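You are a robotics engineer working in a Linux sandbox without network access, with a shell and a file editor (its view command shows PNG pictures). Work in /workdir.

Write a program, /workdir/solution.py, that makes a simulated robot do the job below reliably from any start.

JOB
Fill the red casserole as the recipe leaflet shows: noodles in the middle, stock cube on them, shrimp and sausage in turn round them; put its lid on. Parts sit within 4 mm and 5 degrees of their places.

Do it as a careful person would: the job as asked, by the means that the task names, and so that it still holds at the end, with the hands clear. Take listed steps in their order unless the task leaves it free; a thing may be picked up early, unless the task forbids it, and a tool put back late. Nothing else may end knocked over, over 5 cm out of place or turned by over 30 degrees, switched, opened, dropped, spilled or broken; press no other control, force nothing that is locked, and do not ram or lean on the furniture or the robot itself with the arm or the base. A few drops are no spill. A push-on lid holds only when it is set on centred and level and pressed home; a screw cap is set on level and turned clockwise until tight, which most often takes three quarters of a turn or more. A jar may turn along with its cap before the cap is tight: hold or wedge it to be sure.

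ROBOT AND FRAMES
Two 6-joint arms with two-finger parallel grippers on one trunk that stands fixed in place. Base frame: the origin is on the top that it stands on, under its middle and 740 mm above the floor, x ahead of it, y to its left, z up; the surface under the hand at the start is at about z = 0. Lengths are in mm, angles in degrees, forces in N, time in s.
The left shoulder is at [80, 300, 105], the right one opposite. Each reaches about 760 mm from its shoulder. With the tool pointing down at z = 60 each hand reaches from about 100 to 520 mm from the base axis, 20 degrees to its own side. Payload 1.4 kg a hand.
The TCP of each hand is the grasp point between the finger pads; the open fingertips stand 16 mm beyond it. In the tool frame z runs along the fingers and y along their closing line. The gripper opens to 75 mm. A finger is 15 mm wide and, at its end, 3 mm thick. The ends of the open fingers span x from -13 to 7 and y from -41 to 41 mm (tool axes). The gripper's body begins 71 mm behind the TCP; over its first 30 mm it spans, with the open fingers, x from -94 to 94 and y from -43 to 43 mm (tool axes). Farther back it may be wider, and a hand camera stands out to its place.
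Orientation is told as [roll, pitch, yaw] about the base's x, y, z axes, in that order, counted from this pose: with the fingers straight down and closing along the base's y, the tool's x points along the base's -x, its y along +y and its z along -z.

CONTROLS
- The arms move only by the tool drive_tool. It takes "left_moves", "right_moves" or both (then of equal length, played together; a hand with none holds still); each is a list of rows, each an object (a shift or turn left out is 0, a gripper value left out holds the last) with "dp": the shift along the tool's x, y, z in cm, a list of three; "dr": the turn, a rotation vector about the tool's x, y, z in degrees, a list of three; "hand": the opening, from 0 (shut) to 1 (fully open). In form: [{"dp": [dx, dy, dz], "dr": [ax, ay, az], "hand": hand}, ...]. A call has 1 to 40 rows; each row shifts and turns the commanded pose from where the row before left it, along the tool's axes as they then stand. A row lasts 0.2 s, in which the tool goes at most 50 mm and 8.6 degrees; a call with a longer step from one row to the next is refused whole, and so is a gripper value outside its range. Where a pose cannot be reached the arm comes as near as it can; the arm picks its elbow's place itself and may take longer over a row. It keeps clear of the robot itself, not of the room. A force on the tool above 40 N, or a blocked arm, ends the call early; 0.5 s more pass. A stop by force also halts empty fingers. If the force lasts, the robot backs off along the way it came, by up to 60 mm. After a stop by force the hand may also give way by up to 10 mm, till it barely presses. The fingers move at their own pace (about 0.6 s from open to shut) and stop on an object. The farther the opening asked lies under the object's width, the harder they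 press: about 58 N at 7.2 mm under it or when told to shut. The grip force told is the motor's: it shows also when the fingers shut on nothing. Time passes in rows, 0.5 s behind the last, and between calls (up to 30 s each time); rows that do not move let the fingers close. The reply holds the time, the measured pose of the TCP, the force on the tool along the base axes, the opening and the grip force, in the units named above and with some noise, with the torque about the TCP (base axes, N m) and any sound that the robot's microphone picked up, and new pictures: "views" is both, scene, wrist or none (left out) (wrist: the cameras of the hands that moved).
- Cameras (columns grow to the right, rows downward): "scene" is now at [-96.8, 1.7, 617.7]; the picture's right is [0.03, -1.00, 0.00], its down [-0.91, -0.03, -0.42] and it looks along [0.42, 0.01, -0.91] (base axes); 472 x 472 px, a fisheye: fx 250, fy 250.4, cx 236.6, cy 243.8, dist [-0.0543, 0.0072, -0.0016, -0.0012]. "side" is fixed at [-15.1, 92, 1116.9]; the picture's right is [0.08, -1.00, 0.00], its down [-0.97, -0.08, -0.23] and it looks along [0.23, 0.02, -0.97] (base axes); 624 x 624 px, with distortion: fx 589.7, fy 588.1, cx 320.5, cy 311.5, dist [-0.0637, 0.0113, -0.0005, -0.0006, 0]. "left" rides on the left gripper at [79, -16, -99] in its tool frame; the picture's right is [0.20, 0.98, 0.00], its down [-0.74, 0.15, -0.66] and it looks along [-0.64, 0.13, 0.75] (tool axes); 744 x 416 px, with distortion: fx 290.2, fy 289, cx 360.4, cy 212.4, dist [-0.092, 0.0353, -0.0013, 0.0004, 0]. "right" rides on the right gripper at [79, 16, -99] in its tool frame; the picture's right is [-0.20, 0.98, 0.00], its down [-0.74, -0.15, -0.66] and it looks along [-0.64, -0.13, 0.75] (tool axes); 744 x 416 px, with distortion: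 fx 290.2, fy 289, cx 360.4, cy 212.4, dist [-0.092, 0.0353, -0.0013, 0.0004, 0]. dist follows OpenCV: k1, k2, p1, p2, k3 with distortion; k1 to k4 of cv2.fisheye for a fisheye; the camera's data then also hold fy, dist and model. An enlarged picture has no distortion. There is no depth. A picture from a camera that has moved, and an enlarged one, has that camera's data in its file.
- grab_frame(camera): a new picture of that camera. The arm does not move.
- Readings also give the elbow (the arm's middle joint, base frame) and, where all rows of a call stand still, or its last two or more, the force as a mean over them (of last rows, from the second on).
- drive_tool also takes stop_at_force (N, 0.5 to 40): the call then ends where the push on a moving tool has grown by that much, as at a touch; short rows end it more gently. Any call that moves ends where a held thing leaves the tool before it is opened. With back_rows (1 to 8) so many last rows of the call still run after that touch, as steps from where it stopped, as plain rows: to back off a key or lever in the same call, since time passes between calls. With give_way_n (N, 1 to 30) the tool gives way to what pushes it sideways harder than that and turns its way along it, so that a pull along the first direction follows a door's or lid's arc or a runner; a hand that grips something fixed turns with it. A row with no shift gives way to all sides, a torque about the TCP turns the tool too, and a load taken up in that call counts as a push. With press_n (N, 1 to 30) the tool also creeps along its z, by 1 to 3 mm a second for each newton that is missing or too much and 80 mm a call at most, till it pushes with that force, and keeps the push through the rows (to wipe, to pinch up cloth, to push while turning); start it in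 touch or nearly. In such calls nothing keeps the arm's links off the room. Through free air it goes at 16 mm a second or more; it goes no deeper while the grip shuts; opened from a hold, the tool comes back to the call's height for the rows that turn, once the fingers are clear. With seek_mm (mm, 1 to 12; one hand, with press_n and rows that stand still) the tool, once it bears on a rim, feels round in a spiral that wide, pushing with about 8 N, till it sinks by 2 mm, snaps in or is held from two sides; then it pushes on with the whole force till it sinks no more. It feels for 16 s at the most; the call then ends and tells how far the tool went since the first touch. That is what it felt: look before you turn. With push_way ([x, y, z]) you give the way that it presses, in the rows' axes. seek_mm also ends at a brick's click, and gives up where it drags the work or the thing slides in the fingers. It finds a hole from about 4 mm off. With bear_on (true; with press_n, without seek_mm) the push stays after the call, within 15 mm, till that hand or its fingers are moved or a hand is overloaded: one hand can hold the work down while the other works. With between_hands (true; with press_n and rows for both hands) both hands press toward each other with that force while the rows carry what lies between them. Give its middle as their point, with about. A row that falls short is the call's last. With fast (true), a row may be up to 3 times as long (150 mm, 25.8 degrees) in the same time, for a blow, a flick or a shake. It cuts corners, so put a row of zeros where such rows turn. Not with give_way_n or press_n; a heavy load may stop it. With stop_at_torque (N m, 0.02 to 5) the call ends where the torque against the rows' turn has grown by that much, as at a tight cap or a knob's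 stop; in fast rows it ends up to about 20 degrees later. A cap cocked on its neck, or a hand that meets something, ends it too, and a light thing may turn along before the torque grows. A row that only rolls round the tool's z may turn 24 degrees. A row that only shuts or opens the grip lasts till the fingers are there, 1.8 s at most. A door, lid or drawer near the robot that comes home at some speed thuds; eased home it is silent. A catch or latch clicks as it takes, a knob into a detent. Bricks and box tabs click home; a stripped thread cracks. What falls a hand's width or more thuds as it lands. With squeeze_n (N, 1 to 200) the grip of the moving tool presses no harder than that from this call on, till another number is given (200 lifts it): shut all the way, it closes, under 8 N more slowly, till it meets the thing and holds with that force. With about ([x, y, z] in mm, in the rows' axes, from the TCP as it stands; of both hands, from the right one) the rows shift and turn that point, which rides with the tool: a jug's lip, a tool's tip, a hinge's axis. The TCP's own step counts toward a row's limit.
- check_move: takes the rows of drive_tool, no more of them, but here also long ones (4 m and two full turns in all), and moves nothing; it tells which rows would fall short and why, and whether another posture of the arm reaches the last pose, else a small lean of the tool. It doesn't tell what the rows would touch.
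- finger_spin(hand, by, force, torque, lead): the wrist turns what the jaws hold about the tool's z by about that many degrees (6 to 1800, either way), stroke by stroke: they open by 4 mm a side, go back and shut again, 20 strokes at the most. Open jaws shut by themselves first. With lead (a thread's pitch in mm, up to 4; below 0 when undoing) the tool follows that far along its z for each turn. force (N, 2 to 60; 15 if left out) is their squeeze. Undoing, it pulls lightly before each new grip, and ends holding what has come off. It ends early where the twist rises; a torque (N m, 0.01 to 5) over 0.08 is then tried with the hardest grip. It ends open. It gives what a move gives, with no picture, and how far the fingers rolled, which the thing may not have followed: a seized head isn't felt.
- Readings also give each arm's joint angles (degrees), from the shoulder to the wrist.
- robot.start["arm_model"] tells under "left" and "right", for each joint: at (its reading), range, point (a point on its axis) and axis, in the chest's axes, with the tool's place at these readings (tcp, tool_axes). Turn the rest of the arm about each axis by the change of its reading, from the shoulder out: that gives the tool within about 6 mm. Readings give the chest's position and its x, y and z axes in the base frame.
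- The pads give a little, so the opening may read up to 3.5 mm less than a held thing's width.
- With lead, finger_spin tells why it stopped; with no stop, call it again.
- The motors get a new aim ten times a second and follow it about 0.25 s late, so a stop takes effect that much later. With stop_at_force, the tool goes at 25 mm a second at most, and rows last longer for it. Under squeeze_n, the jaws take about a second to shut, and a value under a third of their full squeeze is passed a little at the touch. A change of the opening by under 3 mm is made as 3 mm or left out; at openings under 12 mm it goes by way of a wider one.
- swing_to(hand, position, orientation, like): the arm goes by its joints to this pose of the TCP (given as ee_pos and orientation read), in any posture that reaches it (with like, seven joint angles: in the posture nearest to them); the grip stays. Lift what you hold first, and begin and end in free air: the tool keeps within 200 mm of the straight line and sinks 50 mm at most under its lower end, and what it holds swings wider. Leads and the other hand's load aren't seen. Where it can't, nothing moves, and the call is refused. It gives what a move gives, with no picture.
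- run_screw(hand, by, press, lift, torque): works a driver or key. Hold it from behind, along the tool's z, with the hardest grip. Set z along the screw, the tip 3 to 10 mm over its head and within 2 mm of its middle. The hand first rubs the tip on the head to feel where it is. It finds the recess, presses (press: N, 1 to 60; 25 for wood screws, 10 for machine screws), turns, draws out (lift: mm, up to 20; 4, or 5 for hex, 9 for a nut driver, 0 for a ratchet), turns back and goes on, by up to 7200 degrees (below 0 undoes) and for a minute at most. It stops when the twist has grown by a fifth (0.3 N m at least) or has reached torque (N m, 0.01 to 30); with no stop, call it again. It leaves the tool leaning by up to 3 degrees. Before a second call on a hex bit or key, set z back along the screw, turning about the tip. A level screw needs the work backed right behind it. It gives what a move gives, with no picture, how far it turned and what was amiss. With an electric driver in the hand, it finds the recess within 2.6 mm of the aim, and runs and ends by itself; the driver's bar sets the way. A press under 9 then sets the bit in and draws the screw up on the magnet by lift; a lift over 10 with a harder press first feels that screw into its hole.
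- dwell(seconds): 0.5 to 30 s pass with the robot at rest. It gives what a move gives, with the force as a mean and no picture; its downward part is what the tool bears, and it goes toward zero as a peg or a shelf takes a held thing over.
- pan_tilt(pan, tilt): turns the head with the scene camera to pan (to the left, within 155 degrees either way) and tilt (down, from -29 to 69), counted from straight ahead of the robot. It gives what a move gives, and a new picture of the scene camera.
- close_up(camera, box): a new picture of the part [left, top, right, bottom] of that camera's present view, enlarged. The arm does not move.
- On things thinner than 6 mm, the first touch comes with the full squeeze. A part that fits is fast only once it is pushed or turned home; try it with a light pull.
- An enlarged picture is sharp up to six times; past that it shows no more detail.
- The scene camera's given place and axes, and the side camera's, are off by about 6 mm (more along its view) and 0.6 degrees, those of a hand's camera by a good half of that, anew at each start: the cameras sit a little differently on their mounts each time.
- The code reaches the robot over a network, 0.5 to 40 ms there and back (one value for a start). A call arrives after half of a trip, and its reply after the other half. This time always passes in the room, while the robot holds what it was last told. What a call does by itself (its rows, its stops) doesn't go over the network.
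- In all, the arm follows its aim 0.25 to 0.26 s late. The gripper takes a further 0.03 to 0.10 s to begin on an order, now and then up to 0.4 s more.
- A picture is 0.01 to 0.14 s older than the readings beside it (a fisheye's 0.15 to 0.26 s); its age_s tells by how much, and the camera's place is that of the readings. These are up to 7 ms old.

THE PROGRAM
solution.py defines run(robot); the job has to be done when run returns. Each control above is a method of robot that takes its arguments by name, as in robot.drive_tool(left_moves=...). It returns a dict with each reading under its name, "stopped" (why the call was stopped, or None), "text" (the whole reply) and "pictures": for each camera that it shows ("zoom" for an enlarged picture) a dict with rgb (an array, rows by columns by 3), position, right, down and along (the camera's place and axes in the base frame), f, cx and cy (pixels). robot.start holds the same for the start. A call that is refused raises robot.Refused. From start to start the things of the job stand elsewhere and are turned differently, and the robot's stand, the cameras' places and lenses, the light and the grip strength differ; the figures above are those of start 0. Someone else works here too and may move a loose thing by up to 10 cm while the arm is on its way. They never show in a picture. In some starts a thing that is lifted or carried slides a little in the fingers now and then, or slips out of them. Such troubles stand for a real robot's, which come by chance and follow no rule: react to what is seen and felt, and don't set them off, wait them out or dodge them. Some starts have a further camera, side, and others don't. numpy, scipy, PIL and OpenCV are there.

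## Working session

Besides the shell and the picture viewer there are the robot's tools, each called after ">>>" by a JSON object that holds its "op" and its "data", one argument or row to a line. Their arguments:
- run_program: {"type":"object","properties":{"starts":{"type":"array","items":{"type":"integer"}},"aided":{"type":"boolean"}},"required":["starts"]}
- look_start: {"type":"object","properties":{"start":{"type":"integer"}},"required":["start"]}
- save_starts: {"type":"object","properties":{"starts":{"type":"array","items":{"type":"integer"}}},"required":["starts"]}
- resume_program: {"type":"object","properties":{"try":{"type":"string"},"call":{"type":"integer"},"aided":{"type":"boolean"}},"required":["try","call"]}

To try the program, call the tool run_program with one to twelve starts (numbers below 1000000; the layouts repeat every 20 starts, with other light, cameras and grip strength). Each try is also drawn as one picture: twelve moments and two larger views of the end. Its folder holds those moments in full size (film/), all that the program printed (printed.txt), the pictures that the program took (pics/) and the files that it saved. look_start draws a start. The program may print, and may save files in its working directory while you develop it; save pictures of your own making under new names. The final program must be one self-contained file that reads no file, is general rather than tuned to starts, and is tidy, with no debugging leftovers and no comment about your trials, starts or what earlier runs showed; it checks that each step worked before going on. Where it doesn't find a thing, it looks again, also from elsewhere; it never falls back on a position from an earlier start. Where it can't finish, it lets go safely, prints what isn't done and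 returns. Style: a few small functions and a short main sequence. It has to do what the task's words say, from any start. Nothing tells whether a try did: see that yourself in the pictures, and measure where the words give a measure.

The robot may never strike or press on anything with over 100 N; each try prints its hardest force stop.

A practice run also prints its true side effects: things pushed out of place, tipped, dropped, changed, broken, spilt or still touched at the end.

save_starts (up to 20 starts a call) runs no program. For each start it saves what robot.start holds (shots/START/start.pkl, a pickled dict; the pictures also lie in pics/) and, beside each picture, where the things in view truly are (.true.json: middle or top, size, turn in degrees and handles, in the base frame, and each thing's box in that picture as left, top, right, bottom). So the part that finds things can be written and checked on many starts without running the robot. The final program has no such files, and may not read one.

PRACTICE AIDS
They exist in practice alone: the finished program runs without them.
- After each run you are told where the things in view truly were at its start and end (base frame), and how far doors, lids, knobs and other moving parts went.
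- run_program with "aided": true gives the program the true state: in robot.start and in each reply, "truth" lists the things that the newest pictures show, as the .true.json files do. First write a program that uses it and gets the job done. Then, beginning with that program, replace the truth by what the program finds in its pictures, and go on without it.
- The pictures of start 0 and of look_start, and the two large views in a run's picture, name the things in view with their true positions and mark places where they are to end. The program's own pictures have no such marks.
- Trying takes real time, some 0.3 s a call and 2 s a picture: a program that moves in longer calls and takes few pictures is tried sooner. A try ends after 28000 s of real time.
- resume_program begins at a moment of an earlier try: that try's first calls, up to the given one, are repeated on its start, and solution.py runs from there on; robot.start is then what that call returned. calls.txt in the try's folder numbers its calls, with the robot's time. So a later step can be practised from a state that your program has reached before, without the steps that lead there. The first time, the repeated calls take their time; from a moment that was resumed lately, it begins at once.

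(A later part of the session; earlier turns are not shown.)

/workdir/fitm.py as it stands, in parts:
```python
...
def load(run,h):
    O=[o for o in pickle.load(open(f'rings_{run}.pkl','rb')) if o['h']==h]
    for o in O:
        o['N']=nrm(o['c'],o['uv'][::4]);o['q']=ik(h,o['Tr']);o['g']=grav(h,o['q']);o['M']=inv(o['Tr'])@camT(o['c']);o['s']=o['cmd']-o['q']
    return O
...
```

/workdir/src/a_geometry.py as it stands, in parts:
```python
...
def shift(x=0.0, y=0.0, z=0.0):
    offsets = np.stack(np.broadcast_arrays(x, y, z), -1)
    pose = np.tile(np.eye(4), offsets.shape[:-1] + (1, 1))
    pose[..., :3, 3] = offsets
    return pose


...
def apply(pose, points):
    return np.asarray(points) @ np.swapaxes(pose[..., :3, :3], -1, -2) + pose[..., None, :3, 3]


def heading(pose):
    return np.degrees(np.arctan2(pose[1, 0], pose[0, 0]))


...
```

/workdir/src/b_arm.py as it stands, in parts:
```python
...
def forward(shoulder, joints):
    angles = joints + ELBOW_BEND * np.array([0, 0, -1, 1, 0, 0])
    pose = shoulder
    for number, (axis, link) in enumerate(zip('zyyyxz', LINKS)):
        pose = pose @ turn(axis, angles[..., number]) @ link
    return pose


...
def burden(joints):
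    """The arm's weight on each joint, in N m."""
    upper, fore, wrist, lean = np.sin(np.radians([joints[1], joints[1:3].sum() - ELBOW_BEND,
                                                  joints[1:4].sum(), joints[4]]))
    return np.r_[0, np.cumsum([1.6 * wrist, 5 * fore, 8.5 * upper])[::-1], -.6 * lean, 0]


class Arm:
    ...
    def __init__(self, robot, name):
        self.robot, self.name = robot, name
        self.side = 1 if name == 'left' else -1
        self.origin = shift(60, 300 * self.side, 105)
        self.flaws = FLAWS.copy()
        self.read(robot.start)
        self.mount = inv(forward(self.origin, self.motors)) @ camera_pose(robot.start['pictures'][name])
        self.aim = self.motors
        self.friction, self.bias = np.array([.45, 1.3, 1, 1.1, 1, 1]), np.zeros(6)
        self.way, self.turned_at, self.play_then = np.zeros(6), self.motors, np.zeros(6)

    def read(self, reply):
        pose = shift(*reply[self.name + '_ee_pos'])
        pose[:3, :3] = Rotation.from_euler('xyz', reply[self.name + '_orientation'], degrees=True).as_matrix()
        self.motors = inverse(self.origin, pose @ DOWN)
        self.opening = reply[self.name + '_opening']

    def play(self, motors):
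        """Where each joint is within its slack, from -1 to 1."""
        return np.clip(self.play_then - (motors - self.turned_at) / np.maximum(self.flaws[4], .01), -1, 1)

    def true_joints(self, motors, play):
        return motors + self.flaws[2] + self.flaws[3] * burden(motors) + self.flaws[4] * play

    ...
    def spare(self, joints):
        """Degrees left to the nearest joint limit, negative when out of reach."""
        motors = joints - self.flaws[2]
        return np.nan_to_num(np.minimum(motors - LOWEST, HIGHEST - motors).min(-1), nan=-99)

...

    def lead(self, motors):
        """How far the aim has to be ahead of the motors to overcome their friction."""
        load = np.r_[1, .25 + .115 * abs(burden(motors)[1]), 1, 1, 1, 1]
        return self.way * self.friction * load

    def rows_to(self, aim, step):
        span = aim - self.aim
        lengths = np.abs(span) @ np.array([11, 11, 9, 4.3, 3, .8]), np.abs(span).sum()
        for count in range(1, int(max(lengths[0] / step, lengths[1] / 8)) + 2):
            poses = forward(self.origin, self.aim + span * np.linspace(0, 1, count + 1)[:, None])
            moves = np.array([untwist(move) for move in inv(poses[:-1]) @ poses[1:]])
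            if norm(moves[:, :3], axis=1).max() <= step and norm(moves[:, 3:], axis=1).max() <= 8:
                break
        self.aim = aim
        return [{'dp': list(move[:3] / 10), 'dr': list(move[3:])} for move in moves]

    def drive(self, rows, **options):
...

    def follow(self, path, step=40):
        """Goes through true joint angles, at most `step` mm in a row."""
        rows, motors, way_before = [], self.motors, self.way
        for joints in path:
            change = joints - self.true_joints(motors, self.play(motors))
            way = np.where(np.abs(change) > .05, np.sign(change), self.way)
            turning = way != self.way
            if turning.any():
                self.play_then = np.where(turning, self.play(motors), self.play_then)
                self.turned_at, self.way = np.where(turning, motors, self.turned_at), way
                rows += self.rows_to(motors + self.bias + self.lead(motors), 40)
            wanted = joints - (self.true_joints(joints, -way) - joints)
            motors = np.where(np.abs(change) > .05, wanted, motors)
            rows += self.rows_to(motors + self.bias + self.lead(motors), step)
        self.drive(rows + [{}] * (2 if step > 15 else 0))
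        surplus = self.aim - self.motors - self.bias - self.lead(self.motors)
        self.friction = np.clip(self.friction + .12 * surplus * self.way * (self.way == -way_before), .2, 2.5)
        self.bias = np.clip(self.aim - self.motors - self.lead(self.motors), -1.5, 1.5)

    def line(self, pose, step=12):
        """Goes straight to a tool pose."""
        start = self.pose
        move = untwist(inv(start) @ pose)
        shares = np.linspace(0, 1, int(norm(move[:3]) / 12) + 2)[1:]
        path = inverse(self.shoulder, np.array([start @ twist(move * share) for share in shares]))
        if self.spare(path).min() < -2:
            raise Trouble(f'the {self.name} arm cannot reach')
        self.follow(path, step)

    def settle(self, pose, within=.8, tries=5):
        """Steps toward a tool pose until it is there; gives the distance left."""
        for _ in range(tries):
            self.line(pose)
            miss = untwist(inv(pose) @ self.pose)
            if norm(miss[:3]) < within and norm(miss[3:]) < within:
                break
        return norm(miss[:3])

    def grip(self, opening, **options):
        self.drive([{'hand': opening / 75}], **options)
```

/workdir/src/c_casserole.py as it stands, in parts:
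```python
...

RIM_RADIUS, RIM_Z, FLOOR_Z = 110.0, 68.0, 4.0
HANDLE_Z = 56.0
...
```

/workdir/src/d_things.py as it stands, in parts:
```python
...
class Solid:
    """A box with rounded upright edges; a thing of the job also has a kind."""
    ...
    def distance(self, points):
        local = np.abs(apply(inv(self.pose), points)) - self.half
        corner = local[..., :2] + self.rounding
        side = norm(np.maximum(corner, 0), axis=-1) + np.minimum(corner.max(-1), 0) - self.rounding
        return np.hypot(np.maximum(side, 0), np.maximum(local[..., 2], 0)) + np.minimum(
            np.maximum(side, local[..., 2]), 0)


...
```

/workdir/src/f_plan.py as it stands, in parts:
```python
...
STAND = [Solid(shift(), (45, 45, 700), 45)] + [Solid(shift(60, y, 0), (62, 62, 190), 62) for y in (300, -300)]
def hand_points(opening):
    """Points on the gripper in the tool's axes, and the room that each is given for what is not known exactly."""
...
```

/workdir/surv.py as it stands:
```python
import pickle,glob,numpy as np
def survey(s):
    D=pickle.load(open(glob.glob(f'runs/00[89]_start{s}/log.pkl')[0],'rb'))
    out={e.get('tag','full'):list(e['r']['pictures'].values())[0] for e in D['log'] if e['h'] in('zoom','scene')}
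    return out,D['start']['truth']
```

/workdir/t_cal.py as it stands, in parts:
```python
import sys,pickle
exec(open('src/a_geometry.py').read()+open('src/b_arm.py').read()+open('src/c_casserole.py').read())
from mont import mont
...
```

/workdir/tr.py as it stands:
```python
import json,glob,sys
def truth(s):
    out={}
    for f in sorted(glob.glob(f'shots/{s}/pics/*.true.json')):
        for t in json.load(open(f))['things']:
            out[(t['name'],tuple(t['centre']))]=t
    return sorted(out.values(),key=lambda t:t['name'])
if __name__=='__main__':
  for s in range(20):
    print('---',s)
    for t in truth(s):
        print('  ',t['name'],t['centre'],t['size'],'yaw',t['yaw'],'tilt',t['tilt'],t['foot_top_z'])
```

```bash
cd /workdir; cat src/f_plan.py; cat x_aided.py; cat x_fine.py
```

```text
# ---------------------------------------------------------------- planning

TRAVEL_Z = 125.0
HOVER = 28.0
STAND = [Solid(shift(), (45, 45, 700), 45)] + [Solid(shift(60, y, 0), (62, 62, 190), 62) for y in (300, -300)]


def hand_points(opening):
    """Points on the gripper in the tool's axes, and the room that each is given for what is not known exactly."""
    points = [(x, y, z) for x, y, z in grid((-94, -60, -26, 7), (-43, 0, 43), (-66, -100))]
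    points += [(x, y, z) for x, y, z in grid((74, 98), (-30, 0, 30), (-95, -120))] + [(40, 0, -95)]
    points += list(np.vstack([circle(32, z, 8) for z in (-135, -180)]) - [44, 0, 0])
    for side, rise in product((1, -1), (0, 6, 13, 20, 28, 36, 44, 52, 60, 68, 75)):
        outer = opening / 2 + np.interp(rise, (0, 28, 75), (3, 5.5, 23))
        back = np.interp(rise, (0, 53, 71), (-6, -52, -94))
        points += [(x, side * outer, 16 - rise) for x in np.linspace(back, 7, 3)]
    points = np.array(points)
    return points, np.interp(-points[:, 2], (0, 55, 66), (0, 1, 6))


def casserole_distance(pot, points):
    local = apply(inv(pot), points)
    z = np.minimum(local[..., 2], RIM_Z)
    radius = norm(local[..., :2], axis=-1)
    beside = np.maximum(np.interp(z, (FLOOR_Z, RIM_Z), (101, 106.5)) - radius, radius - 113)
    return np.where(local[..., 2] > RIM_Z, np.hypot(np.maximum(beside, 0), local[..., 2] - z), beside)


def clearance(arm, scene, poses, opening, without=None):
    """The least room round the hand at each pose. The fingertips may come close to what things stand on."""
    hand, margin = hand_points(opening)
    points = apply(poses, hand)
    room = np.minimum(casserole_distance(scene.pot, points), points[..., 2] + 4)
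    room = (room - margin).min(-1)
    for solid in STAND + scene.fixtures() + scene.things:
        near = solid.distance(poses[..., :3, 3]) < 230
        if solid is not without and near.any():
            room[near] = np.minimum(room[near], (solid.distance(points[near]) - margin).min(-1))
    wrist = apply(poses, [[-44, 0, -166]])[..., 0, :2] - arm.origin[:2, 3]
    return np.minimum(room, norm(wrist, axis=-1) - 110)


def raised(poses, height):
    """The poses drawn back upward within the plane of the fingers."""
    closing = poses[..., :3, 1]
    way = [0, 0, 1] - closing * closing[..., 2:]
    return shift(*np.moveaxis(way / way[..., 2:] * np.asarray(height)[..., None], -1, 0)) @ poses


def within_reach(arm, poses):
    """Tips the tool outward about its grasp point wherever the arm cannot hold it as asked."""
    poses = poses.copy()
    for _ in range(25):
        short = arm.spare(inverse(arm.shoulder, poses)) < 0
        if not short.any():
            break
        x, y, z = poses[short][:, :3, 3].T
        pivot = shift(x, y, z) @ turn('z', np.degrees(np.arctan2(y - arm.origin[1, 3], x - arm.origin[0, 3])))
        poses[short] = pivot @ turn('y', -2) @ inv(pivot) @ poses[short]
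    return poses


def column(arm, pose, top=TRAVEL_Z):
    """The joint angles on the way from a pose straight up."""
    heights = np.linspace(0, max(top - pose[2, 3], 0), 9)
    return inverse(arm.shoulder, within_reach(arm, raised(np.array([pose] * 9), heights)))


def travel(arm, scene, goal, step=40):
    """Goes over everything to the given joint angles, drawn in at either end where the way is not free."""
    def drawn_in(joints):
        return np.r_[joints[0], -10, 85, np.clip(joints[1:4].sum() - 75, 40, 84), joints[4:]]

    def route(corners):
        path = np.vstack([np.linspace(a, b, 8)[1:] for a, b in zip(corners, corners[1:])])
        poses = forward(arm.shoulder, path)
        poses[:, 2, 3] = np.maximum(poses[:, 2, 3], min(TRAVEL_Z, poses[-1, 2, 3], arm.pose[2, 3]))
        poses = within_reach(arm, poses)
        path = inverse(arm.shoulder, poses)
        room = clearance(arm, scene, poses[:-1], arm.opening).min() if arm.spare(path).min() > -3 else -99
        return min(room, 15), path

    start = arm.joints
    ways = ([], [drawn_in(start)], [drawn_in(goal)], [drawn_in(start), drawn_in(goal)])
    room, path = max((route([start, *way, goal]) for way in ways), key=lambda option: option[0])
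    if room < 0:
        raise Trouble(f'the {arm.name} arm has no free way')
    arm.follow(path, step)


def rise(arm, scene, top=TRAVEL_Z):
    if arm.pose[2, 3] < top - 8:
        arm.follow(column(arm, arm.pose, top)[1:], 14)


def park(arm, scene):
    goal = np.array([30 * arm.side, -25, 80, 80, 0, 0])
    if np.abs(arm.joints - goal).max() > 9:
        rise(arm, scene)
        travel(arm, scene, goal)


@dataclass(eq=False)
class Grasp:
    pose: np.ndarray     # of the tool in the thing's axes
    width: float
    cost: float


def grasps(kind):
    """Ways to hold a thing: the fingers close across it and are tipped about the closing line."""
    options = []
    leans = (0, -8, 8) if kind in (SAUSAGE, SHRIMP) else (0,)
    for yaw, tilt, lean in product(kind.grip_yaws, (0, -12, 12, -20, 20, -28, 28, -34), leans):
        points = apply(turn('z', -yaw), np.vstack(kind.pieces))
        low, high = points[:, 1].min(), points[:, 1].max()
        middle = (points[points[:, 1] < low + .7].mean(0) + points[points[:, 1] > high - .7].mean(0)) / 2
        hand = turn('x', lean) @ turn('y', 180 + tilt) @ shift(x=4 * np.sin(np.radians(tilt)))
        foot = apply(hand, grid((-6, 7), (low - 4, high + 4), (16,)))[:, 2].min()
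        back = (kind.tip_gap - kind.half[2] - foot) / hand[2, 2]
        pose = turn('z', yaw) @ shift(middle[0], (low + high) / 2) @ hand @ shift(z=back)
        options.append(Grasp(pose, high - low, (tilt / 20) ** 2 + abs(lean) * .7))
    return options


def grasp_costs(arm, scene, frames, options, gap, without):
    """How awkward each grasp is at each of the thing's frames, with the fingers `gap` off its sides."""
    poses = frames[:, None] @ np.array([grasp.pose for grasp in options])
    spare = np.minimum(*(arm.spare(inverse(arm.shoulder, raised(poses, height))) for height in (0, HOVER / 2)))
    costs = np.full(spare.shape, np.inf)
    for width in {round(grasp.width) for grasp in options}:
        live = (spare > 1) & (poses[..., 2, 2] < -.6) & [round(grasp.width) == width for grasp in options]
        if live.any():
            ladder = within_reach(arm, np.array([raised(poses[live], height) for height in (0, 30, 60, 95)]))
            room = clearance(arm, scene, ladder, width + 2 * gap, without).min(0)
            room[arm.spare(inverse(arm.shoulder, ladder)).min(0) < 0] = -99
            costs[live] = np.where(room > -1, 40 * np.exp(-room / 2.5) + 6 * np.exp(-spare[live] / 4), np.inf)
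    return costs + (slant(poses @ DOWN) / 40) ** 2


def overhead(arm, scene, point, distances=(230, 260, 300)):
    """The posture that shows a point between the open fingers, as nearly from above as may be, and its cost."""
    oblique, spin, distance = grid(range(0, 50, 5), range(-90, 91, 30), distances).T
    swing = np.degrees(np.arctan2(point[1] - arm.origin[1, 3], point[0] - arm.origin[0, 3]))
    sight = shift(*point) @ turn('z', swing) @ turn('y', 180 - oblique) @ turn('z', spin)
    poses = sight @ shift(z=-distance) @ turn('y', 25) @ turn('x', 7 * arm.side) @ shift(*-arm.lens[:3, 3])
    joints = inverse(arm.shoulder, poses)
    good = (arm.spare(joints) > 2) & (poses[:, 2, 3] > TRAVEL_Z - 15)
    good[good] = clearance(arm, scene, poses[good], 75) > 12
    costs = np.where(good, oblique + distance / 20 + np.abs(spin) / 15, np.inf)
    return costs.min(), joints[costs.argmin()]

import pickle
KN={'boiled shrimp':SHRIMP,'smoked sausage chunk':SAUSAGE,'half noodle block':NOODLES,'stock cube':CUBE}
class Scene:
    def __init__(s,T):
        t=[t for t in T if t['name']=='red casserole'][0];s.pot=shift(*t['centre'][:2])@turn('z',t['yaw'])
        s.things=[thing(KN[t['name']],shift(*t['centre'])@turn('z',t['yaw'])) for t in T if t['name'] in KN]
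        x,y=t['centre'][:2];foot=x+170
        def leaf(y0,y1): return Solid(shift(foot,(y0+y1)/2,0)@turn('y',27.5)@shift(x=60,z=153),(60,abs(y1-y0)/2,153))
        s.fix=[leaf(y-195,y+400),leaf(y-386,y-900),Solid(shift(foot+190+50,y),(50,1000,600))]
    def fixtures(s): return s.fix
LOG=[]
class Spy:
    def __init__(s,robot): s.r=robot;s.start=robot.start;s.truth=None
    def __getattr__(s,n):
        def f(**k):
            r=getattr(s.r,n)(**k)
            if n=='close_up': s.truth=r.get('truth')
            return r
        return f
def shot(arm,tag,points=None,kind=None):
    v=arm.look(points)
    LOG.append(dict(arm=arm.name,tag=tag,kind=kind and kind.name,v=v.__dict__|dict(rgb=v.rgb.astype(np.uint8)),tool=arm.pose,truth=arm.robot.truth,opening=arm.opening,at=None if points is None else points.mean(0)))
    return v
def round_(p,r): return p+grid((-r,r),(-r,r),(-r/3,r/3))
def tru(arm,kind,p):
    T=[t for t in arm.robot.truth if KN.get(t['name']) is kind]
    if not T: return None
    t=min(T,key=lambda t:norm(t['centre']-p));P=shift(*t['centre'])@turn('z',t['yaw']);return P,t['tilt']
def run(robot):
    np.set_printoptions(precision=1,suppress=True,linewidth=170)
    robot=Spy(robot);arms=[Arm(robot,n) for n in('left','right')];sc=Scene(robot.start['truth']);pot0=sc.pot
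    for a in arms: a.follow([np.array([0,-25,80,80,0,0.]),np.array([30*a.side,-25,80,80,0,0.])])
    try:
      for a in arms: calibrate(a,sc);park(a,sc)
      free=list(sc.things)
      for n,(kind,g) in enumerate(RECIPE):
        if n==1: g=shift(x=-9)@g
        G=grasps(kind);best=(np.inf,)
        for part in [p for p in free if p.kind is kind]:
          for a in arms:
            c1=grasp_costs(a,sc,part.pose@alike(kind),G,6,part);c2=grasp_costs(a,sc,sc.pot@g@alike(kind),G,3.5,part)
            c=c1.min(0)+c2.min(0)+[x.cost for x in G];k=c.argmin()
            if c[k]<best[0]: best=(c[k],part,a,G[k],alike(kind)[c1[:,k].argmin()],alike(kind)[c2[:,k].argmin()])
        if best[0]>60: print(kind.name,'no direct way',best[0]);continue
        c,part,a,gr,S1,S2=best;free.remove(part);park(arms[a is arms[0]],sc);p=part.pose[:3,3];R=kind.half[1]+22
        print(kind.name,a.name,round(c),'tilt',slant(gr.pose@DOWN).round(),'w',round(gr.width,1))
        travel(a,sc,overhead(a,sc,p)[1]);shot(a,'top',round_(p,R),kind)
        tool=part.pose@S1@gr.pose;col=column(a,raised(tool,HOVER))
        travel(a,sc,col[-1]);a.grip(min(75,gr.width+12));a.follow(col[::-1],14);m0=a.settle(raised(tool,HOVER),1.5)
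        shot(a,'hover',round_(p,R),kind)
        a.line(raised(tool,4));e1=untwist(inv(raised(tool,4))@a.pose);m=a.settle(tool)
        a.grip(0,squeeze_n=5);o=a.opening
        shot(a,'shut',round_(p,R),kind);print('   descent miss',e1,'left',round(m,1),'opening',o,'moved by grip',untwist(inv(part.pose)@tru(a,kind,p)[0]))
        H=inv(a.pose)@part.pose@S1;sc.things.remove(part)
        rise(a,sc);goal=sc.pot@g@S2;col=column(a,goal@inv(H));travel(a,sc,col[-1],30)
        shot(a,'held',round_((a.pose@H)[:3,3],R),kind);t=tru(a,kind,a.pose[:3,3]);print('   held',(t[0]-a.pose@H)[:3,3],t[1],a.opening)
        pot=fit_casserole(shot(a,'ring'),sc.pot,8)[0];print('   pot',untwist(inv(sc.pot)@pot))
        tool=shift(z=.7)@pot@g@S2@inv(H)
        a.follow(column(a,raised(tool,HOVER))[::-1],14);a.settle(raised(tool,HOVER),1.5);a.line(raised(tool,4));m=a.settle(tool)
        pot2=fit_casserole(shot(a,'ringlow'),sc.pot,8)[0];print('   pot low',((pot2-pot)@g)[:3,3],'left',round(m,1))
        shot(a,'low',round_((pot@g)[:3,3],R),kind);t=tru(a,kind,(pot@g)[:3,3]);print('   low',t and untwist(inv(pot0@g@S2@inv(S1))@t[0]))
        a.grip(gr.width+7);a.line(raised(a.pose,12));print('   rise miss',untwist(inv(raised(tool,12))@a.pose));rise(a,sc)
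        sc.things.append(thing(kind,pot@g));a.grip(75)
        travel(a,sc,overhead(a,sc,sc.pot[:3,3],(330,))[1]);shot(a,'pot',apply(pot,circle(115,68)));shot(a,'check',round_((pot@g)[:3,3],R),kind)
        t=tru(a,kind,(pot@g)[:3,3]);print('   END',untwist(inv(pot0@g@S2@inv(S1))@t[0]),t[1])
      for a in arms: park(a,sc)
    finally: pickle.dump(dict(log=LOG,pot=pot0),open('log.pkl','wb'))

import pickle,time
def run(robot):
    arms=[Arm(robot,n) for n in('left','right')];rng=np.random.default_rng(1);log=[];probes=[]
    for a in arms: a.follow([np.array([0,-25,80,80,0,0.]),np.array([30*a.side,-25,80,80,0,0.])])
    a=arms[1];t0=time.time()
    # self-collision probes
    a.follow([np.array([30,-10,90,80,0,0.])])
    while len(probes)<150:
        r,az=rng.uniform(90,230),rng.uniform(10,100)
        T=shift(60,-300,0)@turn('z',az)@shift(r,0,rng.uniform(20,140))@turn('z',rng.uniform(-110,110))@turn('y',180-rng.uniform(-30,35))
        if len(probes)%3==0: T=shift(rng.uniform(50,150),rng.uniform(-160,0),rng.uniform(20,140))@turn('z',70+rng.uniform(-110,110))@turn('y',180-rng.uniform(-30,35))
        q=inverse(a.origin,T)
        if a.spare(q)<1: continue
        q1=np.r_[q[0]*.5+15,a.aim[1:4],q[4:]]
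        P=forward(a.origin,np.vstack([np.linspace(a.aim,q1,3),np.linspace(q1,q,4)[1:]]))
        mv=[untwist(m) for m in inv(P[:-1])@P[1:]]
        rep=robot.check_move(right_moves=[dict(dp=list(m[:3]/10),dr=list(m[3:])) for m in mv])
        probes.append((q,rep['text']))
    print('probe time',time.time()-t0);t0=time.time()
    a.follow([np.array([-30,-25,80,80,0,0.])])
    a=arms[0]
    for r,tilt in((220,0),(330,10),(430,25)):
        q0=inverse(a.origin,shift(60,300,0)@turn('z',-50)@shift(r,0,135)@turn('y',180-tilt)@turn('z',30))
        a.follow([q0])
        for i in range(45):
            way=np.where(rng.random(6)<.3,-a.way,a.way);way=np.where(np.abs(a.motors-q0)>2,np.sign(q0-a.motors),way);way[way==0]=1
            d=way*rng.choice([.1,.2,.4,.8],6);before=a.motors;old=a.way;a.way=way
            rows=a.rows_to(before+d+a.lead(before),40)
            a.drive(rows+[{}]*(i%2))
            log.append(dict(r=r,old=old,way=way,d=d,before=before,aim=a.aim,after=a.motors,lead=a.lead(before),i=i))
    print('fine time',time.time()-t0)
    pickle.dump(dict(log=log,probes=probes),open('log.pkl','wb'))
```

```bash
cd /workdir; cat > t_probe.py <<'E'
import pickle,collections,re
exec(open('src/a_geometry.py').read()+open('src/b_arm.py').read())
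np.set_printoptions(precision=1,suppress=True,linewidth=170)
D=pickle.load(open('runs/015_start14/log.pkl','rb'))
c=collections.Counter(re.sub(r'[-\d.]+','#',t)[:260] for q,t in D['probes'])
for k,v in c.most_common(8): print(v,k)
E
python3 t_probe.py; tail -3 runs/015_start14/printed.txt
```

```text
115 every row is in reach
17 right hand would fall short: row # (row #: the arm would meet the robot's body; short by # mm and # degrees; no clear posture reaches the last pose from here; it does with the tool turned by [#, #, #] degrees about the base axes)
16 right hand would fall short: row # (row #: the arm would meet the robot's body; short by # mm and # degrees; no clear posture reaches the last pose from here)
1 right hand would fall short: row # (row #: the arm would meet the robot's body; short by # mm and # degrees; another posture of the arm reaches the last pose)
1 right hand would fall short: row #, # (row #: the arm would meet the robot's body; short by # mm and # degrees; no clear posture reaches the last pose from here)
probe time 22.153541326522827
fine time 86.84832453727722
```

```bash
cd /workdir; cat > t_probe.py <<'E'
import pickle,collections,re
exec(open('src/a_geometry.py').read()+open('src/b_arm.py').read()+open('src/c_casserole.py').read()+open('src/d_things.py').read()+open('src/f_plan.py').read())
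np.set_printoptions(precision=0,suppress=True,linewidth=170)
D=pickle.load(open('runs/015_start14/log.pkl','rb'))
O=shift(60,-300,105)
rows=[]
P=list(D['probes'])+[(np.array(q,float),'body short by 99 mm and 0 ') for q in ([1.9,-40,133,65,-38,-40],[70.5,-49,139,56,10,-23],[53.6,-25.7,150.4,30.2,20.7,31])]
for q,t in P:
    T=forward(O,q);bad='body' in t
    hp,m=hand_points(75);pts=apply(T,hp)
    db=(norm(pts[:,:2]-[60,-300],axis=1)).min();dp=norm(pts[:,:2],axis=1).min()
    k=norm(pts[:,:2]-[60,-300],axis=1).argmin()
    w=apply(T,[[-44,0,-166]])[0]
    sb=re.findall(r'short by ([\d.]+) mm and ([\d.]+)',t)
    rows.append((bad,db,dp,norm(w[:2]-[60,-300]),norm(w[:2]),q,T[:3,3],pts[k,2],sb))
for r in sorted(rows,key=lambda r:min(r[1],r[2]+20)):
    if r[0] or min(r[1],r[2]+20)<75: print('BAD' if r[0] else 'ok ','base %.0f(z%.0f) pole %.0f wr %.0f wp %.0f'%(r[1],r[7],r[2],r[3],r[4]),r[5],r[8])
E
python3 t_probe.py
```

```text
ok  base 5(z207) pole 184 wr 130 wp 245 [ 51. -34. 127.  79.   2.  14.] []
ok  base 12(z220) pole 151 wr 129 wp 237 [ 55. -34. 124.  82.  -2. -17.] []
BAD base 16(z138) pole 166 wr 118 wp 248 [ 51. -39. 150.  58.  -2.  -8.] [('78.0', '4.0')]
BAD base 16(z110) pole 220 wr 87 wp 305 [ 20. -53. 150.  62. -13. -29.] [('62.0', '2.0')]
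BAD base 17(z149) pole 112 wr 165 wp 179 [ 73. -18. 142.  65.  -3.  16.] [('18.0', '2.0')]
BAD base 180(z184) pole 1 wr 303 wp 30 [ 96.  10. 106.  69.   4. -37.] [('46.0', '9.0')]
BAD base 187(z106) pole 4 wr 276 wp 58 [111.   8. 119.  62.  15. -58.] [('85.0', '16.0')]
BAD base 206(z149) pole 4 wr 346 wp 50 [ 96.  22. 101.  66.   5. -30.] [('50.0', '8.0')]
BAD base 129(z173) pole 5 wr 290 wp 39 [108.  15. 114.  73.   6. -14.] [('30.0', '7.0')]
BAD base 27(z146) pole 168 wr 184 wp 233 [ 52. -10. 140.  63.   3. -12.] [('34.0', '4.0')]
BAD base 135(z172) pole 8 wr 242 wp 65 [103.  -5. 121.  65.   1. -41.] [('17.0', '3.0')]
BAD base 234(z154) pole 9 wr 309 wp 67 [ 89.   9. 111.  55.  -8. -58.] [('40.0', '5.0')]
BAD base 31(z149) pole 150 wr 101 wp 222 [ 74. -40. 138.  81.  -2. -64.] [('25.0', '3.0')]
ok  base 31(z176) pole 234 wr 137 wp 290 [ 31. -39. 134.  58.   4.   9.] []
BAD base 32(z135) pole 160 wr 168 wp 232 [ 53. -18. 143.  60.   2. -21.] [('38.0', '4.0')]
BAD base 34(z105) pole 116 wr 100 wp 209 [ 89. -43. 148.  69. -10. -61.] [('44.0', '5.0')]
ok  base 35(z186) pole 144 wr 180 wp 210 [ 59. -19. 130.  72.  -0.   0.] []
ok  base 36(z222) pole 130 wr 131 wp 216 [ 64. -34. 129.  77.  -5. -30.] []
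BAD base 185(z170) pole 16 wr 297 wp 68 [ 88.  11. 112.  66.   9. -43.] [('19.0', '4.0')]
BAD base 103(z161) pole 17 wr 259 wp 79 [ 88.   4. 121.  66.  -3.  15.] [('21.0', '4.0')]
BAD base 37(z163) pole 123 wr 107 wp 221 [ 70. -49. 139.  56.  10. -23.] [('99', '0')]
ok  base 180(z199) pole 18 wr 332 wp 96 [85. 15. 96. 75. -1. 12.] []
BAD base 39(z82) pole 174 wr 141 wp 325 [ 17. -16. 151.  63. -17.  41.] [('48.0', '6.0')]
ok  base 178(z167) pole 19 wr 241 wp 169 [ 68.  -6. 116.  71.  -9.  79.] []
ok  base 157(z92) pole 19 wr 221 wp 101 [ 89. -10. 133.  51. -12. -63.] []
ok  base 177(z180) pole 20 wr 266 wp 69 [ 90.  -7. 113.  54.  18.  42.] []
BAD base 139(z101) pole 20 wr 238 wp 68 [102.   1. 128.  63.  12. -44.] [('20.0', '4.0')]
BAD base 40(z89) pole 206 wr 114 wp 285 [ 32. -36. 150.  64.  -3. -57.] [('44.0', '3.0')]
ok  base 40(z224) pole 117 wr 174 wp 178 [ 71. -20. 125.  82.  -3.  23.] []
ok  base 167(z179) pole 21 wr 245 wp 69 [ 95.  -4. 113.  76.  11. -68.] []
ok  base 41(z204) pole 154 wr 198 wp 215 [ 57. -10. 128.  79.  -0.   0.] []
ok  base 239(z229) pole 21 wr 328 wp 96 [ 84.  13.  90.  79.   2. -54.] []
BAD base 42(z160) pole 114 wr 102 wp 251 [ 52. -39. 136.  84.   3.  90.] [('11.0', '1.0')]
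ok  base 43(z199) pole 204 wr 135 wp 256 [ 46. -37. 128.  66.  14.  29.] []
ok  base 115(z183) pole 24 wr 217 wp 93 [ 96. -13. 126.  61.   5.  40.] []
ok  base 44(z148) pole 53 wr 185 wp 137 [ 86. -18. 139.  54.   1.  14.] []
BAD base 44(z165) pole 255 wr 126 wp 349 [  2. -40. 133.  65. -38. -40.] [('99', '0')]
ok  base 166(z86) pole 25 wr 225 wp 166 [ 69.  -6. 133.  53.   4.  87.] []
BAD base 45(z148) pole 147 wr 108 wp 206 [ 83. -40. 137.  77.  14.  62.] [('8.0', '1.0')]
BAD base 118(z127) pole 26 wr 258 wp 86 [ 87.   1. 125.  54.  -0.  23.] [('19.0', '3.0')]
ok  base 117(z192) pole 27 wr 216 wp 102 [ 90. -16. 122.  61. -11. -38.] []
ok  base 165(z207) pole 27 wr 228 wp 92 [ 91.  -9. 108.  83. -13. -99.] []
ok  base 214(z142) pole 27 wr 269 wp 92 [ 84.  -3. 115.  58.  23.  65.] []
BAD base 47(z143) pole 110 wr 119 wp 189 [110. -36. 138.  76.  -3. -47.] [('15.0', '3.0')]
BAD base 47(z140) pole 174 wr 108 wp 264 [ 44. -38. 141.  79. -14. -99.] [('18.0', '2.0')]
BAD base 47(z126) pole 180 wr 132 wp 224 [ 60. -30. 142.  73.   7. -53.] [('17.0', '2.0')]
BAD base 48(z143) pole 132 wr 109 wp 231 [ 63. -39. 137.  80.  16.  83.] [('11.0', '1.0')]
BAD base 48(z190) pole 224 wr 153 wp 377 [ -4. -23. 136.  77.  -6.  30.] [('10.0', '2.0')]
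BAD base 48(z120) pole 163 wr 126 wp 210 [ 69. -33. 143.  71.   2. -58.] [('19.0', '2.0')]
ok  base 48(z155) pole 136 wr 168 wp 196 [ 66. -23. 141.  58.   2.  27.] []
ok  base 154(z176) pole 29 wr 259 wp 90 [ 86.  -8. 117.  53.  12.  34.] []
BAD base 149(z123) pole 30 wr 265 wp 92 [ 85.  -4. 127.  36.   0.   1.] [('12.0', '2.0')]
ok  base 135(z178) pole 32 wr 210 wp 109 [ 90. -16. 126.  61. -11. -51.] []
ok  base 52(z172) pole 112 wr 186 wp 175 [ 70. -22. 133.  58.   3.  13.] []
ok  base 52(z176) pole 118 wr 120 wp 205 [ 75. -41. 137.  66. -16. -41.] []
ok  base 212(z104) pole 36 wr 279 wp 82 [ 86.   4. 124.  43.  16.  58.] []
ok  base 58(z211) pole 92 wr 214 wp 133 [ 80.  -4. 126.  80.   7. -17.] []
ok  base 60(z143) pole 224 wr 119 wp 340 [  5. -35. 136.  80. -33. -91.] []
BAD base 140(z177) pole 40 wr 222 wp 84 [102.  -6. 121.  78.  26. -62.] [('7.0', '2.0')]
ok  base 153(z107) pole 40 wr 214 wp 128 [ 81. -10. 132.  59.   3.  92.] []
ok  base 61(z225) pole 45 wr 203 wp 122 [ 86. -16. 122.  73.   0.  16.] []
ok  base 188(z193) pole 41 wr 254 wp 187 [ 64.  -4. 106.  77.  -2. 102.] []
ok  base 156(z194) pole 41 wr 284 wp 76 [ 87.  14. 114.  75.  17. -34.] []
ok  base 62(z171) pole 204 wr 139 wp 242 [ 51. -28. 133.  83.  13. -60.] []
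BAD base 63(z118) pole 193 wr 136 wp 334 [ 12. -31. 142.  69.   1.  65.] [('6.0', '0.0')]
ok  base 200(z224) pole 43 wr 342 wp 118 [81. 15. 92. 73.  0.  1.] []
ok  base 136(z167) pole 44 wr 223 wp 100 [ 89. -14. 125.  56.  14.  45.] []
ok  base 132(z174) pole 44 wr 214 wp 112 [ 87. -14. 127.  60.  -9. -48.] []
BAD base 64(z106) pole 226 wr 125 wp 321 [ 16. -36. 145.  63. -13. -58.] [('6.0', '0.0')]
BAD base 166(z149) pole 45 wr 227 wp 102 [ 87.  -9. 121.  68.   9.  92.] [('46.0', '8.0')]
BAD base 65(z102) pole 162 wr 139 wp 236 [ 53. -29. 145.  63.   1.  43.] [('4.0', '0.0')]
ok  base 175(z149) pole 46 wr 294 wp 131 [ 76.   9. 114.  61.  -3.  39.] []
ok  base 66(z180) pole 225 wr 223 wp 307 [ 32.  -2. 127.  72.  -1.   2.] []
ok  base 68(z189) pole 156 wr 125 wp 239 [ 54. -35. 125.  81. -20. -67.] []
ok  base 69(z162) pole 85 wr 170 wp 146 [115. -18. 131.  82.  14. -43.] []
ok  base 70(z114) pole 192 wr 139 wp 287 [  32.  -26.  143.   72.  -21. -112.] []
ok  base 71(z192) pole 239 wr 131 wp 329 [ 13. -36. 126.  74. -18. -48.] []
BAD base 71(z90) pole 109 wr 136 wp 172 [ 94. -27. 148.  64.  14. -73.] [('17.0', '3.0')]
ok  base 71(z221) pole 260 wr 211 wp 324 [ 26. -15. 120.  70.  -1. -15.] []
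ok  base 71(z188) pole 125 wr 190 wp 188 [ 65. -14. 131.  73.  -6.  32.] []
ok  base 128(z241) pole 53 wr 260 wp 99 [ 83.   2. 109.  84.   9. -32.] []
ok  base 73(z172) pole 160 wr 141 wp 318 [ 20. -27. 129.  85. -18.  68.] []
ok  base 73(z132) pole 235 wr 131 wp 346 [  5. -34. 138.  72. -28. -80.] []
ok  base 141(z178) pole 54 wr 202 wp 104 [100. -14. 116.  82.  34.  97.] []
ok  base 75(z153) pole 112 wr 136 wp 173 [  91.  -30.  135.   79.  -20. -101.] []
BAD base 79(z73) pole 179 wr 173 wp 229 [ 54. -26. 150.  30.  21.  31.] [('99', '0')]
BAD base 83(z84) pole 86 wr 145 wp 165 [ 91. -27. 146.  59. -12. -81.] [('27.0', '3.0')]
```

```bash
cd /workdir; cat > t_probe2.py <<'E'
import pickle,collections,re
exec(open('src/a_geometry.py').read()+open('src/b_arm.py').read()+open('src/c_casserole.py').read()+open('src/d_things.py').read()+open('src/f_plan.py').read())
from scipy.optimize import differential_evolution
np.set_printoptions(precision=0,suppress=True,linewidth=170)
D=pickle.load(open('runs/015_start14/log.pkl','rb'))
O=shift(60,-300,105)
P=list(D['probes'])+[(np.array(q,float),'body short by 99 mm and 0 ') for q in ([1.9,-40,133,65,-38,-40],[70.5,-49,139,56,10,-23],[53.6,-25.7,150.4,30.2,20.7,31])]
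Q=np.array([q for q,t in P]);bad=np.array(['body' in t for q,t in P]);T=forward(O,Q)
hp,m=hand_points(75);pts=apply(T,hp)
def room(x):
    R1,H1,R2,off,zc=x
    c=np.array([60,-300,0])+off*np.c_[np.cos(np.radians(Q[:,0])),np.sin(np.radians(Q[:,0])),0*Q[:,0]]
    d=pts-c[:,None];rr=norm(d[...,:2],axis=-1)
    base=np.hypot(rr,np.maximum(d[...,2]-H1,0))-R1
    pole=norm(pts[...,:2]-[zc,0],axis=-1)-R2
    return base.min(1),pole.min(1)
def cost(x):
    r=np.minimum(*room(x));return (np.where(bad,3*np.maximum(r+2,0),np.maximum(2-r,0))).sum()
r=differential_evolution(cost,[(30,120),(50,250),(10,70),(-30,40),(-60,30)],seed=0,maxiter=60);print(r.x,r.fun)
b,p=room(r.x);rm=np.minimum(b,p)
for i in np.argsort(rm):
    if bad[i]!=(rm[i]<0): print(bad[i],b[i].round(),p[i].round(),Q[i],T[i,:3,3])
E
python3 t_probe2.py
cat > t_fine.py <<'E'
import pickle,numpy as np
np.set_printoptions(precision=2,suppress=True,linewidth=170)
L=pickle.load(open('runs/015_start14/log.pkl','rb'))['log']
for j in range(6):
  print('J',j+1)
  for r in (220,330,430):
    S=[l for l in L if l['r']==r][2:]
    lag=np.array([(l['aim']-l['after'])[j] for l in S]);way=np.array([l['way'][j] for l in S]);old=np.array([l['old'][j] for l in S]);d=np.array([l['d'][j] for l in S]);mv=np.array([(l['after']-l['before'])[j] for l in S]);odd=np.array([l['i']%2 for l in S])
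    moved=np.abs(mv)>.04
    s=''
    for w in(1,-1):
        k=(way==w)&moved
        s+=' | w%+d n%2d/%2d lag %.2f sd %.2f same %.2f rev %.2f odd %.2f even %.2f'%(w,k.sum(),(way==w).sum(),lag[k].mean(),lag[k].std(),lag[k&(old==w)].mean(),lag[k&(old!=w)].mean(),lag[k&(odd==1)].mean(),lag[k&(odd==0)].mean())
    print(r,s)
E
python3 t_fine.py 2>&1 | grep -v -i warn
```

```text
[78. 83. 12.  3. 26.] 194.44269669161426
False -19.0 30.0 [ 86. -18. 139.  54.   1.  14.] [  64. -144.   37.]
False -12.0 107.0 [ 66. -23. 141.  58.   2.  27.] [ 107. -165.   44.]
False 58.0 -9.0 [ 96. -13. 126.  61.   5.  40.] [  26. -102.   77.]
False 76.0 -7.0 [ 89. -10. 133.  51. -12. -63.] [ 65. -80.  36.]
False 116.0 -6.0 [ 90.  -7. 113.  54.  18.  42.] [ 83. -11. 115.]
False 107.0 -5.0 [ 95.  -4. 113.  76.  11. -68.] [115. -80. 120.]
False -4.0 161.0 [  32.  -26.  143.   72.  -21. -112.] [ 160. -212.   43.]
False 134.0 -4.0 [85. 15. 96. 75. -1. 12.] [ 73. -28.  94.]
False 183.0 -2.0 [ 84.  13.  90.  79.   2. -54.] [129.  -7. 131.]
False 93.0 -2.0 [ 86.  -8. 117.  53.  12.  34.] [ 92. -27.  99.]
False 132.0 -1.0 [ 86.   4. 124.  43.  16.  58.] [ 90. -16.  22.]
False 73.0 -1.0 [ 90. -16. 126.  61. -11. -51.] [ 61. -90.  87.]
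True 2.0 79.0 [ 91. -27. 146.  59. -12. -81.] [  66. -156.   28.]
True 98.0 9.0 [ 87.  -9. 121.  68.   9.  92.] [ 54. -72.  84.]
True 79.0 15.0 [102.  -6. 121.  78.  26. -62.] [ 127. -110.  121.]
J 1
220  | w+1 n19/19 lag 0.38 sd 0.15 same 0.42 rev 0.29 odd 0.41 even 0.33 | w-1 n23/24 lag -0.48 sd 0.12 same -0.50 rev -0.42 odd -0.49 even -0.47
330  | w+1 n21/21 lag 0.49 sd 0.08 same 0.48 rev 0.50 odd 0.49 even 0.50 | w-1 n22/22 lag -0.47 sd 0.11 same -0.52 rev -0.39 odd -0.47 even -0.46
430  | w+1 n21/22 lag 0.47 sd 0.14 same 0.49 rev 0.44 odd 0.49 even 0.45 | w-1 n20/21 lag -0.43 sd 0.12 same -0.44 rev -0.43 odd -0.46 even -0.40
J 2
220  | w+1 n13/15 lag 1.01 sd 0.14 same 0.95 rev 1.08 odd 0.97 even 1.07 | w-1 n21/28 lag -1.11 sd 0.14 same -1.14 rev -1.03 odd -1.09 even -1.13
330  | w+1 n10/10 lag 1.19 sd 0.16 same 1.21 rev 1.13 odd 1.09 even 1.25 | w-1 n26/33 lag -1.51 sd 0.18 same -1.50 rev -1.54 odd -1.50 even -1.52
430  | w+1 n13/13 lag 1.40 sd 0.16 same 1.38 rev 1.42 odd 1.35 even 1.45 | w-1 n17/30 lag -1.69 sd 0.22 same -1.77 rev -1.59 odd -1.61 even -1.79
J 3
220  | w+1 n19/21 lag 0.95 sd 0.20 same 0.93 rev 0.98 odd 0.93 even 0.97 | w-1 n16/22 lag -1.18 sd 0.15 same -1.20 rev -1.15 odd -1.11 even -1.22
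330  | w+1 n16/16 lag 0.93 sd 0.19 same 0.96 rev 0.90 odd 0.93 even 0.92 | w-1 n21/27 lag -1.23 sd 0.20 same -1.22 rev -1.26 odd -1.19 even -1.28
430  | w+1 n18/19 lag 0.98 sd 0.17 same 0.91 rev 1.06 odd 0.99 even 0.96 | w-1 n18/24 lag -1.04 sd 0.33 same -0.98 rev -1.22 odd -1.04 even -1.03
J 4
220  | w+1 n19/19 lag 1.10 sd 0.18 same 1.13 rev 1.04 odd 1.08 even 1.11 | w-1 n23/24 lag -1.22 sd 0.16 same -1.25 rev -1.15 odd -1.16 even -1.25
330  | w+1 n15/17 lag 1.20 sd 0.25 same 1.12 rev 1.38 odd 1.20 even 1.21 | w-1 n24/26 lag -1.19 sd 0.13 same -1.20 rev -1.18 odd -1.18 even -1.21
430  | w+1 n18/18 lag 1.16 sd 0.11 same 1.17 rev 1.13 odd 1.08 even 1.22 | w-1 n19/25 lag -1.30 sd 0.16 same -1.28 rev -1.38 odd -1.24 even -1.35
J 5
220  | w+1 n18/18 lag 0.88 sd 0.15 same 0.86 rev 0.91 odd 0.86 even 0.90 | w-1 n20/25 lag -0.85 sd 0.15 same -0.85 rev -0.83 odd -0.82 even -0.88
330  | w+1 n18/19 lag 0.81 sd 0.13 same 0.80 rev 0.82 odd 0.81 even 0.81 | w-1 n21/24 lag -0.91 sd 0.17 same -0.91 rev -0.90 odd -0.88 even -0.94
430  | w+1 n15/16 lag 0.87 sd 0.16 same 0.85 rev 0.89 odd 0.86 even 0.89 | w-1 n22/27 lag -0.83 sd 0.11 same -0.84 rev -0.81 odd -0.88 even -0.79
J 6
220  | w+1 n16/16 lag 0.66 sd 0.19 same 0.53 rev 0.78 odd 0.63 even 0.69 | w-1 n27/27 lag -0.91 sd 0.20 same -0.85 rev -1.06 odd -0.85 even -0.97
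330  | w+1 n20/20 lag 0.80 sd 0.12 same 0.74 rev 0.86 odd 0.80 even 0.80 | w-1 n23/23 lag -0.89 sd 0.15 same -0.83 rev -0.98 odd -0.84 even -0.91
430  | w+1 n22/22 lag 0.80 sd 0.09 same 0.78 rev 0.82 odd 0.80 even 0.80 | w-1 n21/21 lag -0.78 sd 0.12 same -0.75 rev -0.83 odd -0.76 even -0.80
```

```bash
cd /workdir; python3 - <<'E'
s=open('src/b_arm.py').read()
s=s.replace("""        self.friction, self.bias = np.array([.45, 1.3, 1, 1.1, 1, 1]), np.zeros(6)
""","""        self.friction, self.bias = np.array([.45, 1.3, 1, 1.1, .9, .9]), np.zeros(6)
""")
a=s.index("    def lead(self, motors):");b=s.index("    def rows_to(")
s=s[:a]+'''    def lead(self, motors):
        """How far the aim has to be ahead of the motors to overcome their friction and the load."""
        load = np.r_[1, .45 + .095 * abs(burden(motors)[1]), 1, 1, 1, 1]
        return self.way * self.friction * load + self.bias

'''+s[b:]
a=s.index("    def follow(");b=s.index("    def line(")
s=s[:a]+'''    def follow(self, path, step=40):
        """Goes through true joint angles, at most `step` mm in a row."""
        rows, motors, aim_before = [], self.motors, self.aim
        for joints in path:
            change = joints - self.true_joints(motors, self.play(motors))
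            moving = np.abs(change) > .07
            turning = moving & (np.sign(change) != self.way)
            if turning.any():
                self.play_then = np.where(turning, self.play(motors), self.play_then)
                self.turned_at = np.where(turning, motors, self.turned_at)
                self.way = np.where(turning, np.sign(change), self.way)
                rows += self.rows_to(np.where(turning, motors + self.lead(motors), self.aim), 40)
            motors = np.where(moving, 2 * joints - self.true_joints(joints, -self.way), motors)
            rows += self.rows_to(np.where(moving, motors + self.lead(motors), self.aim), step)
        self.drive(rows + [{}] * (2 if step > 15 else 0))
        surplus = np.where(self.aim != aim_before, self.aim - self.motors - self.lead(self.motors), 0)
        usual = np.clip(surplus, -.5, .5)
        self.friction = np.clip(self.friction + .12 * usual * self.way, .2, 2.5)
        self.bias = np.clip(self.bias + .12 * usual + .7 * (surplus - usual), -1.5, 1.5)

'''+s[b:]
a=s.index("    def settle(");b=s.index("    def grip(")
s=s[:a]+'''    def settle(self, pose, within=1.0, tries=6):
        """Brings the tool to a pose, at the last with the joints that step most finely; gives the distance left."""
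        def miss(actual):
            return np.r_[(pose - actual)[:3, 3], heading(pose @ inv(actual))]

        for _ in range(tries):
            now, joints = miss(self.pose), self.joints
            if norm(now * [1, 1, .7, .7]) < within:
                break
            fine = np.eye(6)[[1, 3, 4, 5]]
            effects = np.array([now - miss(nudged) for nudged in forward(self.shoulder, joints + fine)])
            change = np.linalg.solve(effects.T, now) @ fine
            if np.abs(change[:5]).max() < 1.2 and self.spare(joints + change) > 0:
                self.follow([joints + change], 12)
            else:
                self.line(pose)
        return norm(miss(self.pose)[:3])

'''+s[b:]
open('src/b_arm.py','w').write(s)
s=open('src/c_casserole.py').read()
s=s.replace("110.0, 68.0, 4.0","110.0, 68.0, 5.0")
open('src/c_casserole.py','w').write(s)
s=open('src/f_plan.py').read()
s=s.replace("STAND = [Solid(shift(), (45, 45, 700), 45)] + [Solid(shift(60, y, 0), (62, 62, 190), 62) for y in (300, -300)]",
"STAND = [Solid(shift(), (45, 45, 700), 45)] + [Solid(shift(60, y), (radius, radius, top), radius)\n                                               for y in (300, -300) for radius, top in ((80, 125), (52, 195))]")
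open('src/f_plan.py','w').write(s)
E
cat > t_probe3.py <<'E'
exec(open('t_probe2.py').read().split('def room')[0])
r=np.min([ (S.distance(pts)-m).min(1) for S in STAND],axis=0)
print('missed',[(Q[i],r[i].round()) for i in np.flatnonzero(bad&(r>0))]);print('false alarms',(~bad&(r<0)).sum(),(~bad).sum())
E
python3 t_probe3.py; cat t_plan.py; time python3 t_plan.py | tail -22
```

```text
missed [(array([ 91., -27., 146.,  59., -12., -81.]), np.float64(0.0))]
false alarms 37 115
import sys,pickle,time
for f in('a_geometry','b_arm','c_casserole','d_things','f_plan'): exec(open(f'src/{f}.py').read())
from tr import truth
from surv import survey
np.set_printoptions(precision=1,suppress=True,linewidth=170)
KN={'boiled shrimp':SHRIMP,'smoked sausage chunk':SAUSAGE,'half noodle block':NOODLES,'stock cube':CUBE}
def mkarm(name):
    a=Arm.__new__(Arm);a.name=name;a.side=1 if a.name=='left' else -1;a.origin=shift(60,300*a.side,105);a.flaws=FLAWS.copy();a.opening=75
    a.mount=pickle.load(open('runs/013_start1/log.pkl','rb'))['log'][0 if name=='left' else -1]['mount'];return a
class Scene:
    def __init__(s,T):
        t=[t for t in T if t['name']=='red casserole'][0];s.pot=shift(*t['centre'][:2])@turn('z',t['yaw']);s.things=[]
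        x,y=t['centre'][:2];foot=x+170
        def leaf(y0,y1): return Solid(shift(foot,(y0+y1)/2,0)@turn('y',27.5)@shift(x=60,z=153),(60,abs(y1-y0)/2,153))
        s.fix=[leaf(y-195,y+400),leaf(y-386,y-900),Solid(shift(foot+190+50,y),(50,1000,600))]
    def fixtures(s): return s.fix+[Solid(s.pot@shift(z=31),(37,152,31))][:0]
if __name__=='__main__':
  arms=[mkarm(n) for n in('left','right')]
  for s in range(20):
    T=truth(s);sc=Scene(T);t0=time.time();out=[]
    for kind,g in RECIPE:
        G=grasps(kind);res=[]
        for a in arms:
            c=grasp_costs(a,sc,sc.pot@g@alike(kind),G,3.5,None).min(0)+[x.cost for x in G];res.append(c.min())
        out.append('%3.0f/%-3.0f'%tuple(np.minimum(res,99)))
        sc.things.append(thing(kind,sc.pot@g))
    print(s,sc.pot[:2,3],' '.join(out),round(time.time()-t0,1))
0 [271. 150.]   1/1    99/99   11/11   10/11   10/13   11/10    7/8     9/7    11/11    7/10    8/9   1.7
1 [262. 102.]   1/1    99/99   11/11   10/11   10/11   11/10    7/7    10/7    10/9     7/10    8/9   1.7
2 [371. 150.]   1/12   99/99   11/26   10/24   10/33   11/14    7/15    8/99   10/11    7/11    8/11  1.2
3 [249.  39.]   1/1    99/99   11/11   10/11   10/10   11/10    7/7    10/7    10/8     7/10    8/8   1.9
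4 [371.  50.]   1/1    99/99   11/11   10/11   10/11   11/10    7/7    10/7    10/10    7/10    8/9   1.3
5 [313. 150.]   1/1    99/99   11/11   10/11   10/14   11/10    7/8     8/7    10/11    7/10    8/9   1.4
6 [367. -54.]   1/1    99/99   11/11   10/11   10/10   11/10    7/7    10/7    10/10    7/10    9/8   1.3
7 [375. 137.]   1/2    99/99   11/13   10/23   10/32   11/11    7/15    8/12   10/11    7/10    8/11  1.2
8 [271. 150.]   1/1    99/99   11/11   10/11   10/13   11/10    7/8     9/7    11/11    7/10    8/9   1.7
9 [352. 247.]   1/99   99/99   11/99   10/99   10/99   11/99    7/99    7/99   10/99    7/69    8/99  1.1
10 [297.   0.]   1/1    99/99   11/11   10/11   10/10   11/10    7/7    10/7    10/10    7/10    8/8   1.6
11 [377. 105.]   1/1    99/99   11/11   10/11   10/15   11/10    7/7     8/7    10/10    7/10    8/9   1.2
12 [354. 193.]   1/37   99/99   11/99   10/99   10/99   11/99    7/99    7/99   10/58    7/20    8/12  1.2
13 [330. 189.]   1/13   99/99   11/99   10/99   10/99   11/99    7/18    7/99   10/58    7/11    8/11  1.3
14 [298.  47.]   1/1    99/99   11/11   10/11   10/10   11/10    7/7    10/7    10/8     7/10    8/9   1.6
15 [321. 100.]   1/1    99/99   11/11   10/11   10/12   11/10    7/7    10/7    10/10    7/10    8/9   1.4
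16 [330. 146.]   1/1    99/99   11/11   10/11   10/16   11/10    7/8     8/8    10/10    7/10    8/9   1.3
17 [354. 153.]   1/2    99/99   11/13   10/24   10/32   11/11    7/15    8/13   10/11    7/10    8/11  1.2
18 [365.  44.]   1/1    99/99   11/11   10/11   10/10   11/10    7/7    10/7    10/10    7/10    8/9   1.2
19 [271. 150.]   1/1    99/99   11/11   10/11   10/13   11/10    7/8     9/7    11/11    7/10    8/9   1.6
real	0m28.590s
user	0m25.269s
sys	0m3.462s
```

```bash
cd /workdir; sed -i 's/a.grip(0,squeeze_n=5)/a.grip(0,squeeze_n=12 if kind is NOODLES else 5)/' x_aided.py; ./build.sh src/a_geometry.py src/b_arm.py src/c_casserole.py src/d_things.py src/f_plan.py x_aided.py
```

```text
(no output)
```

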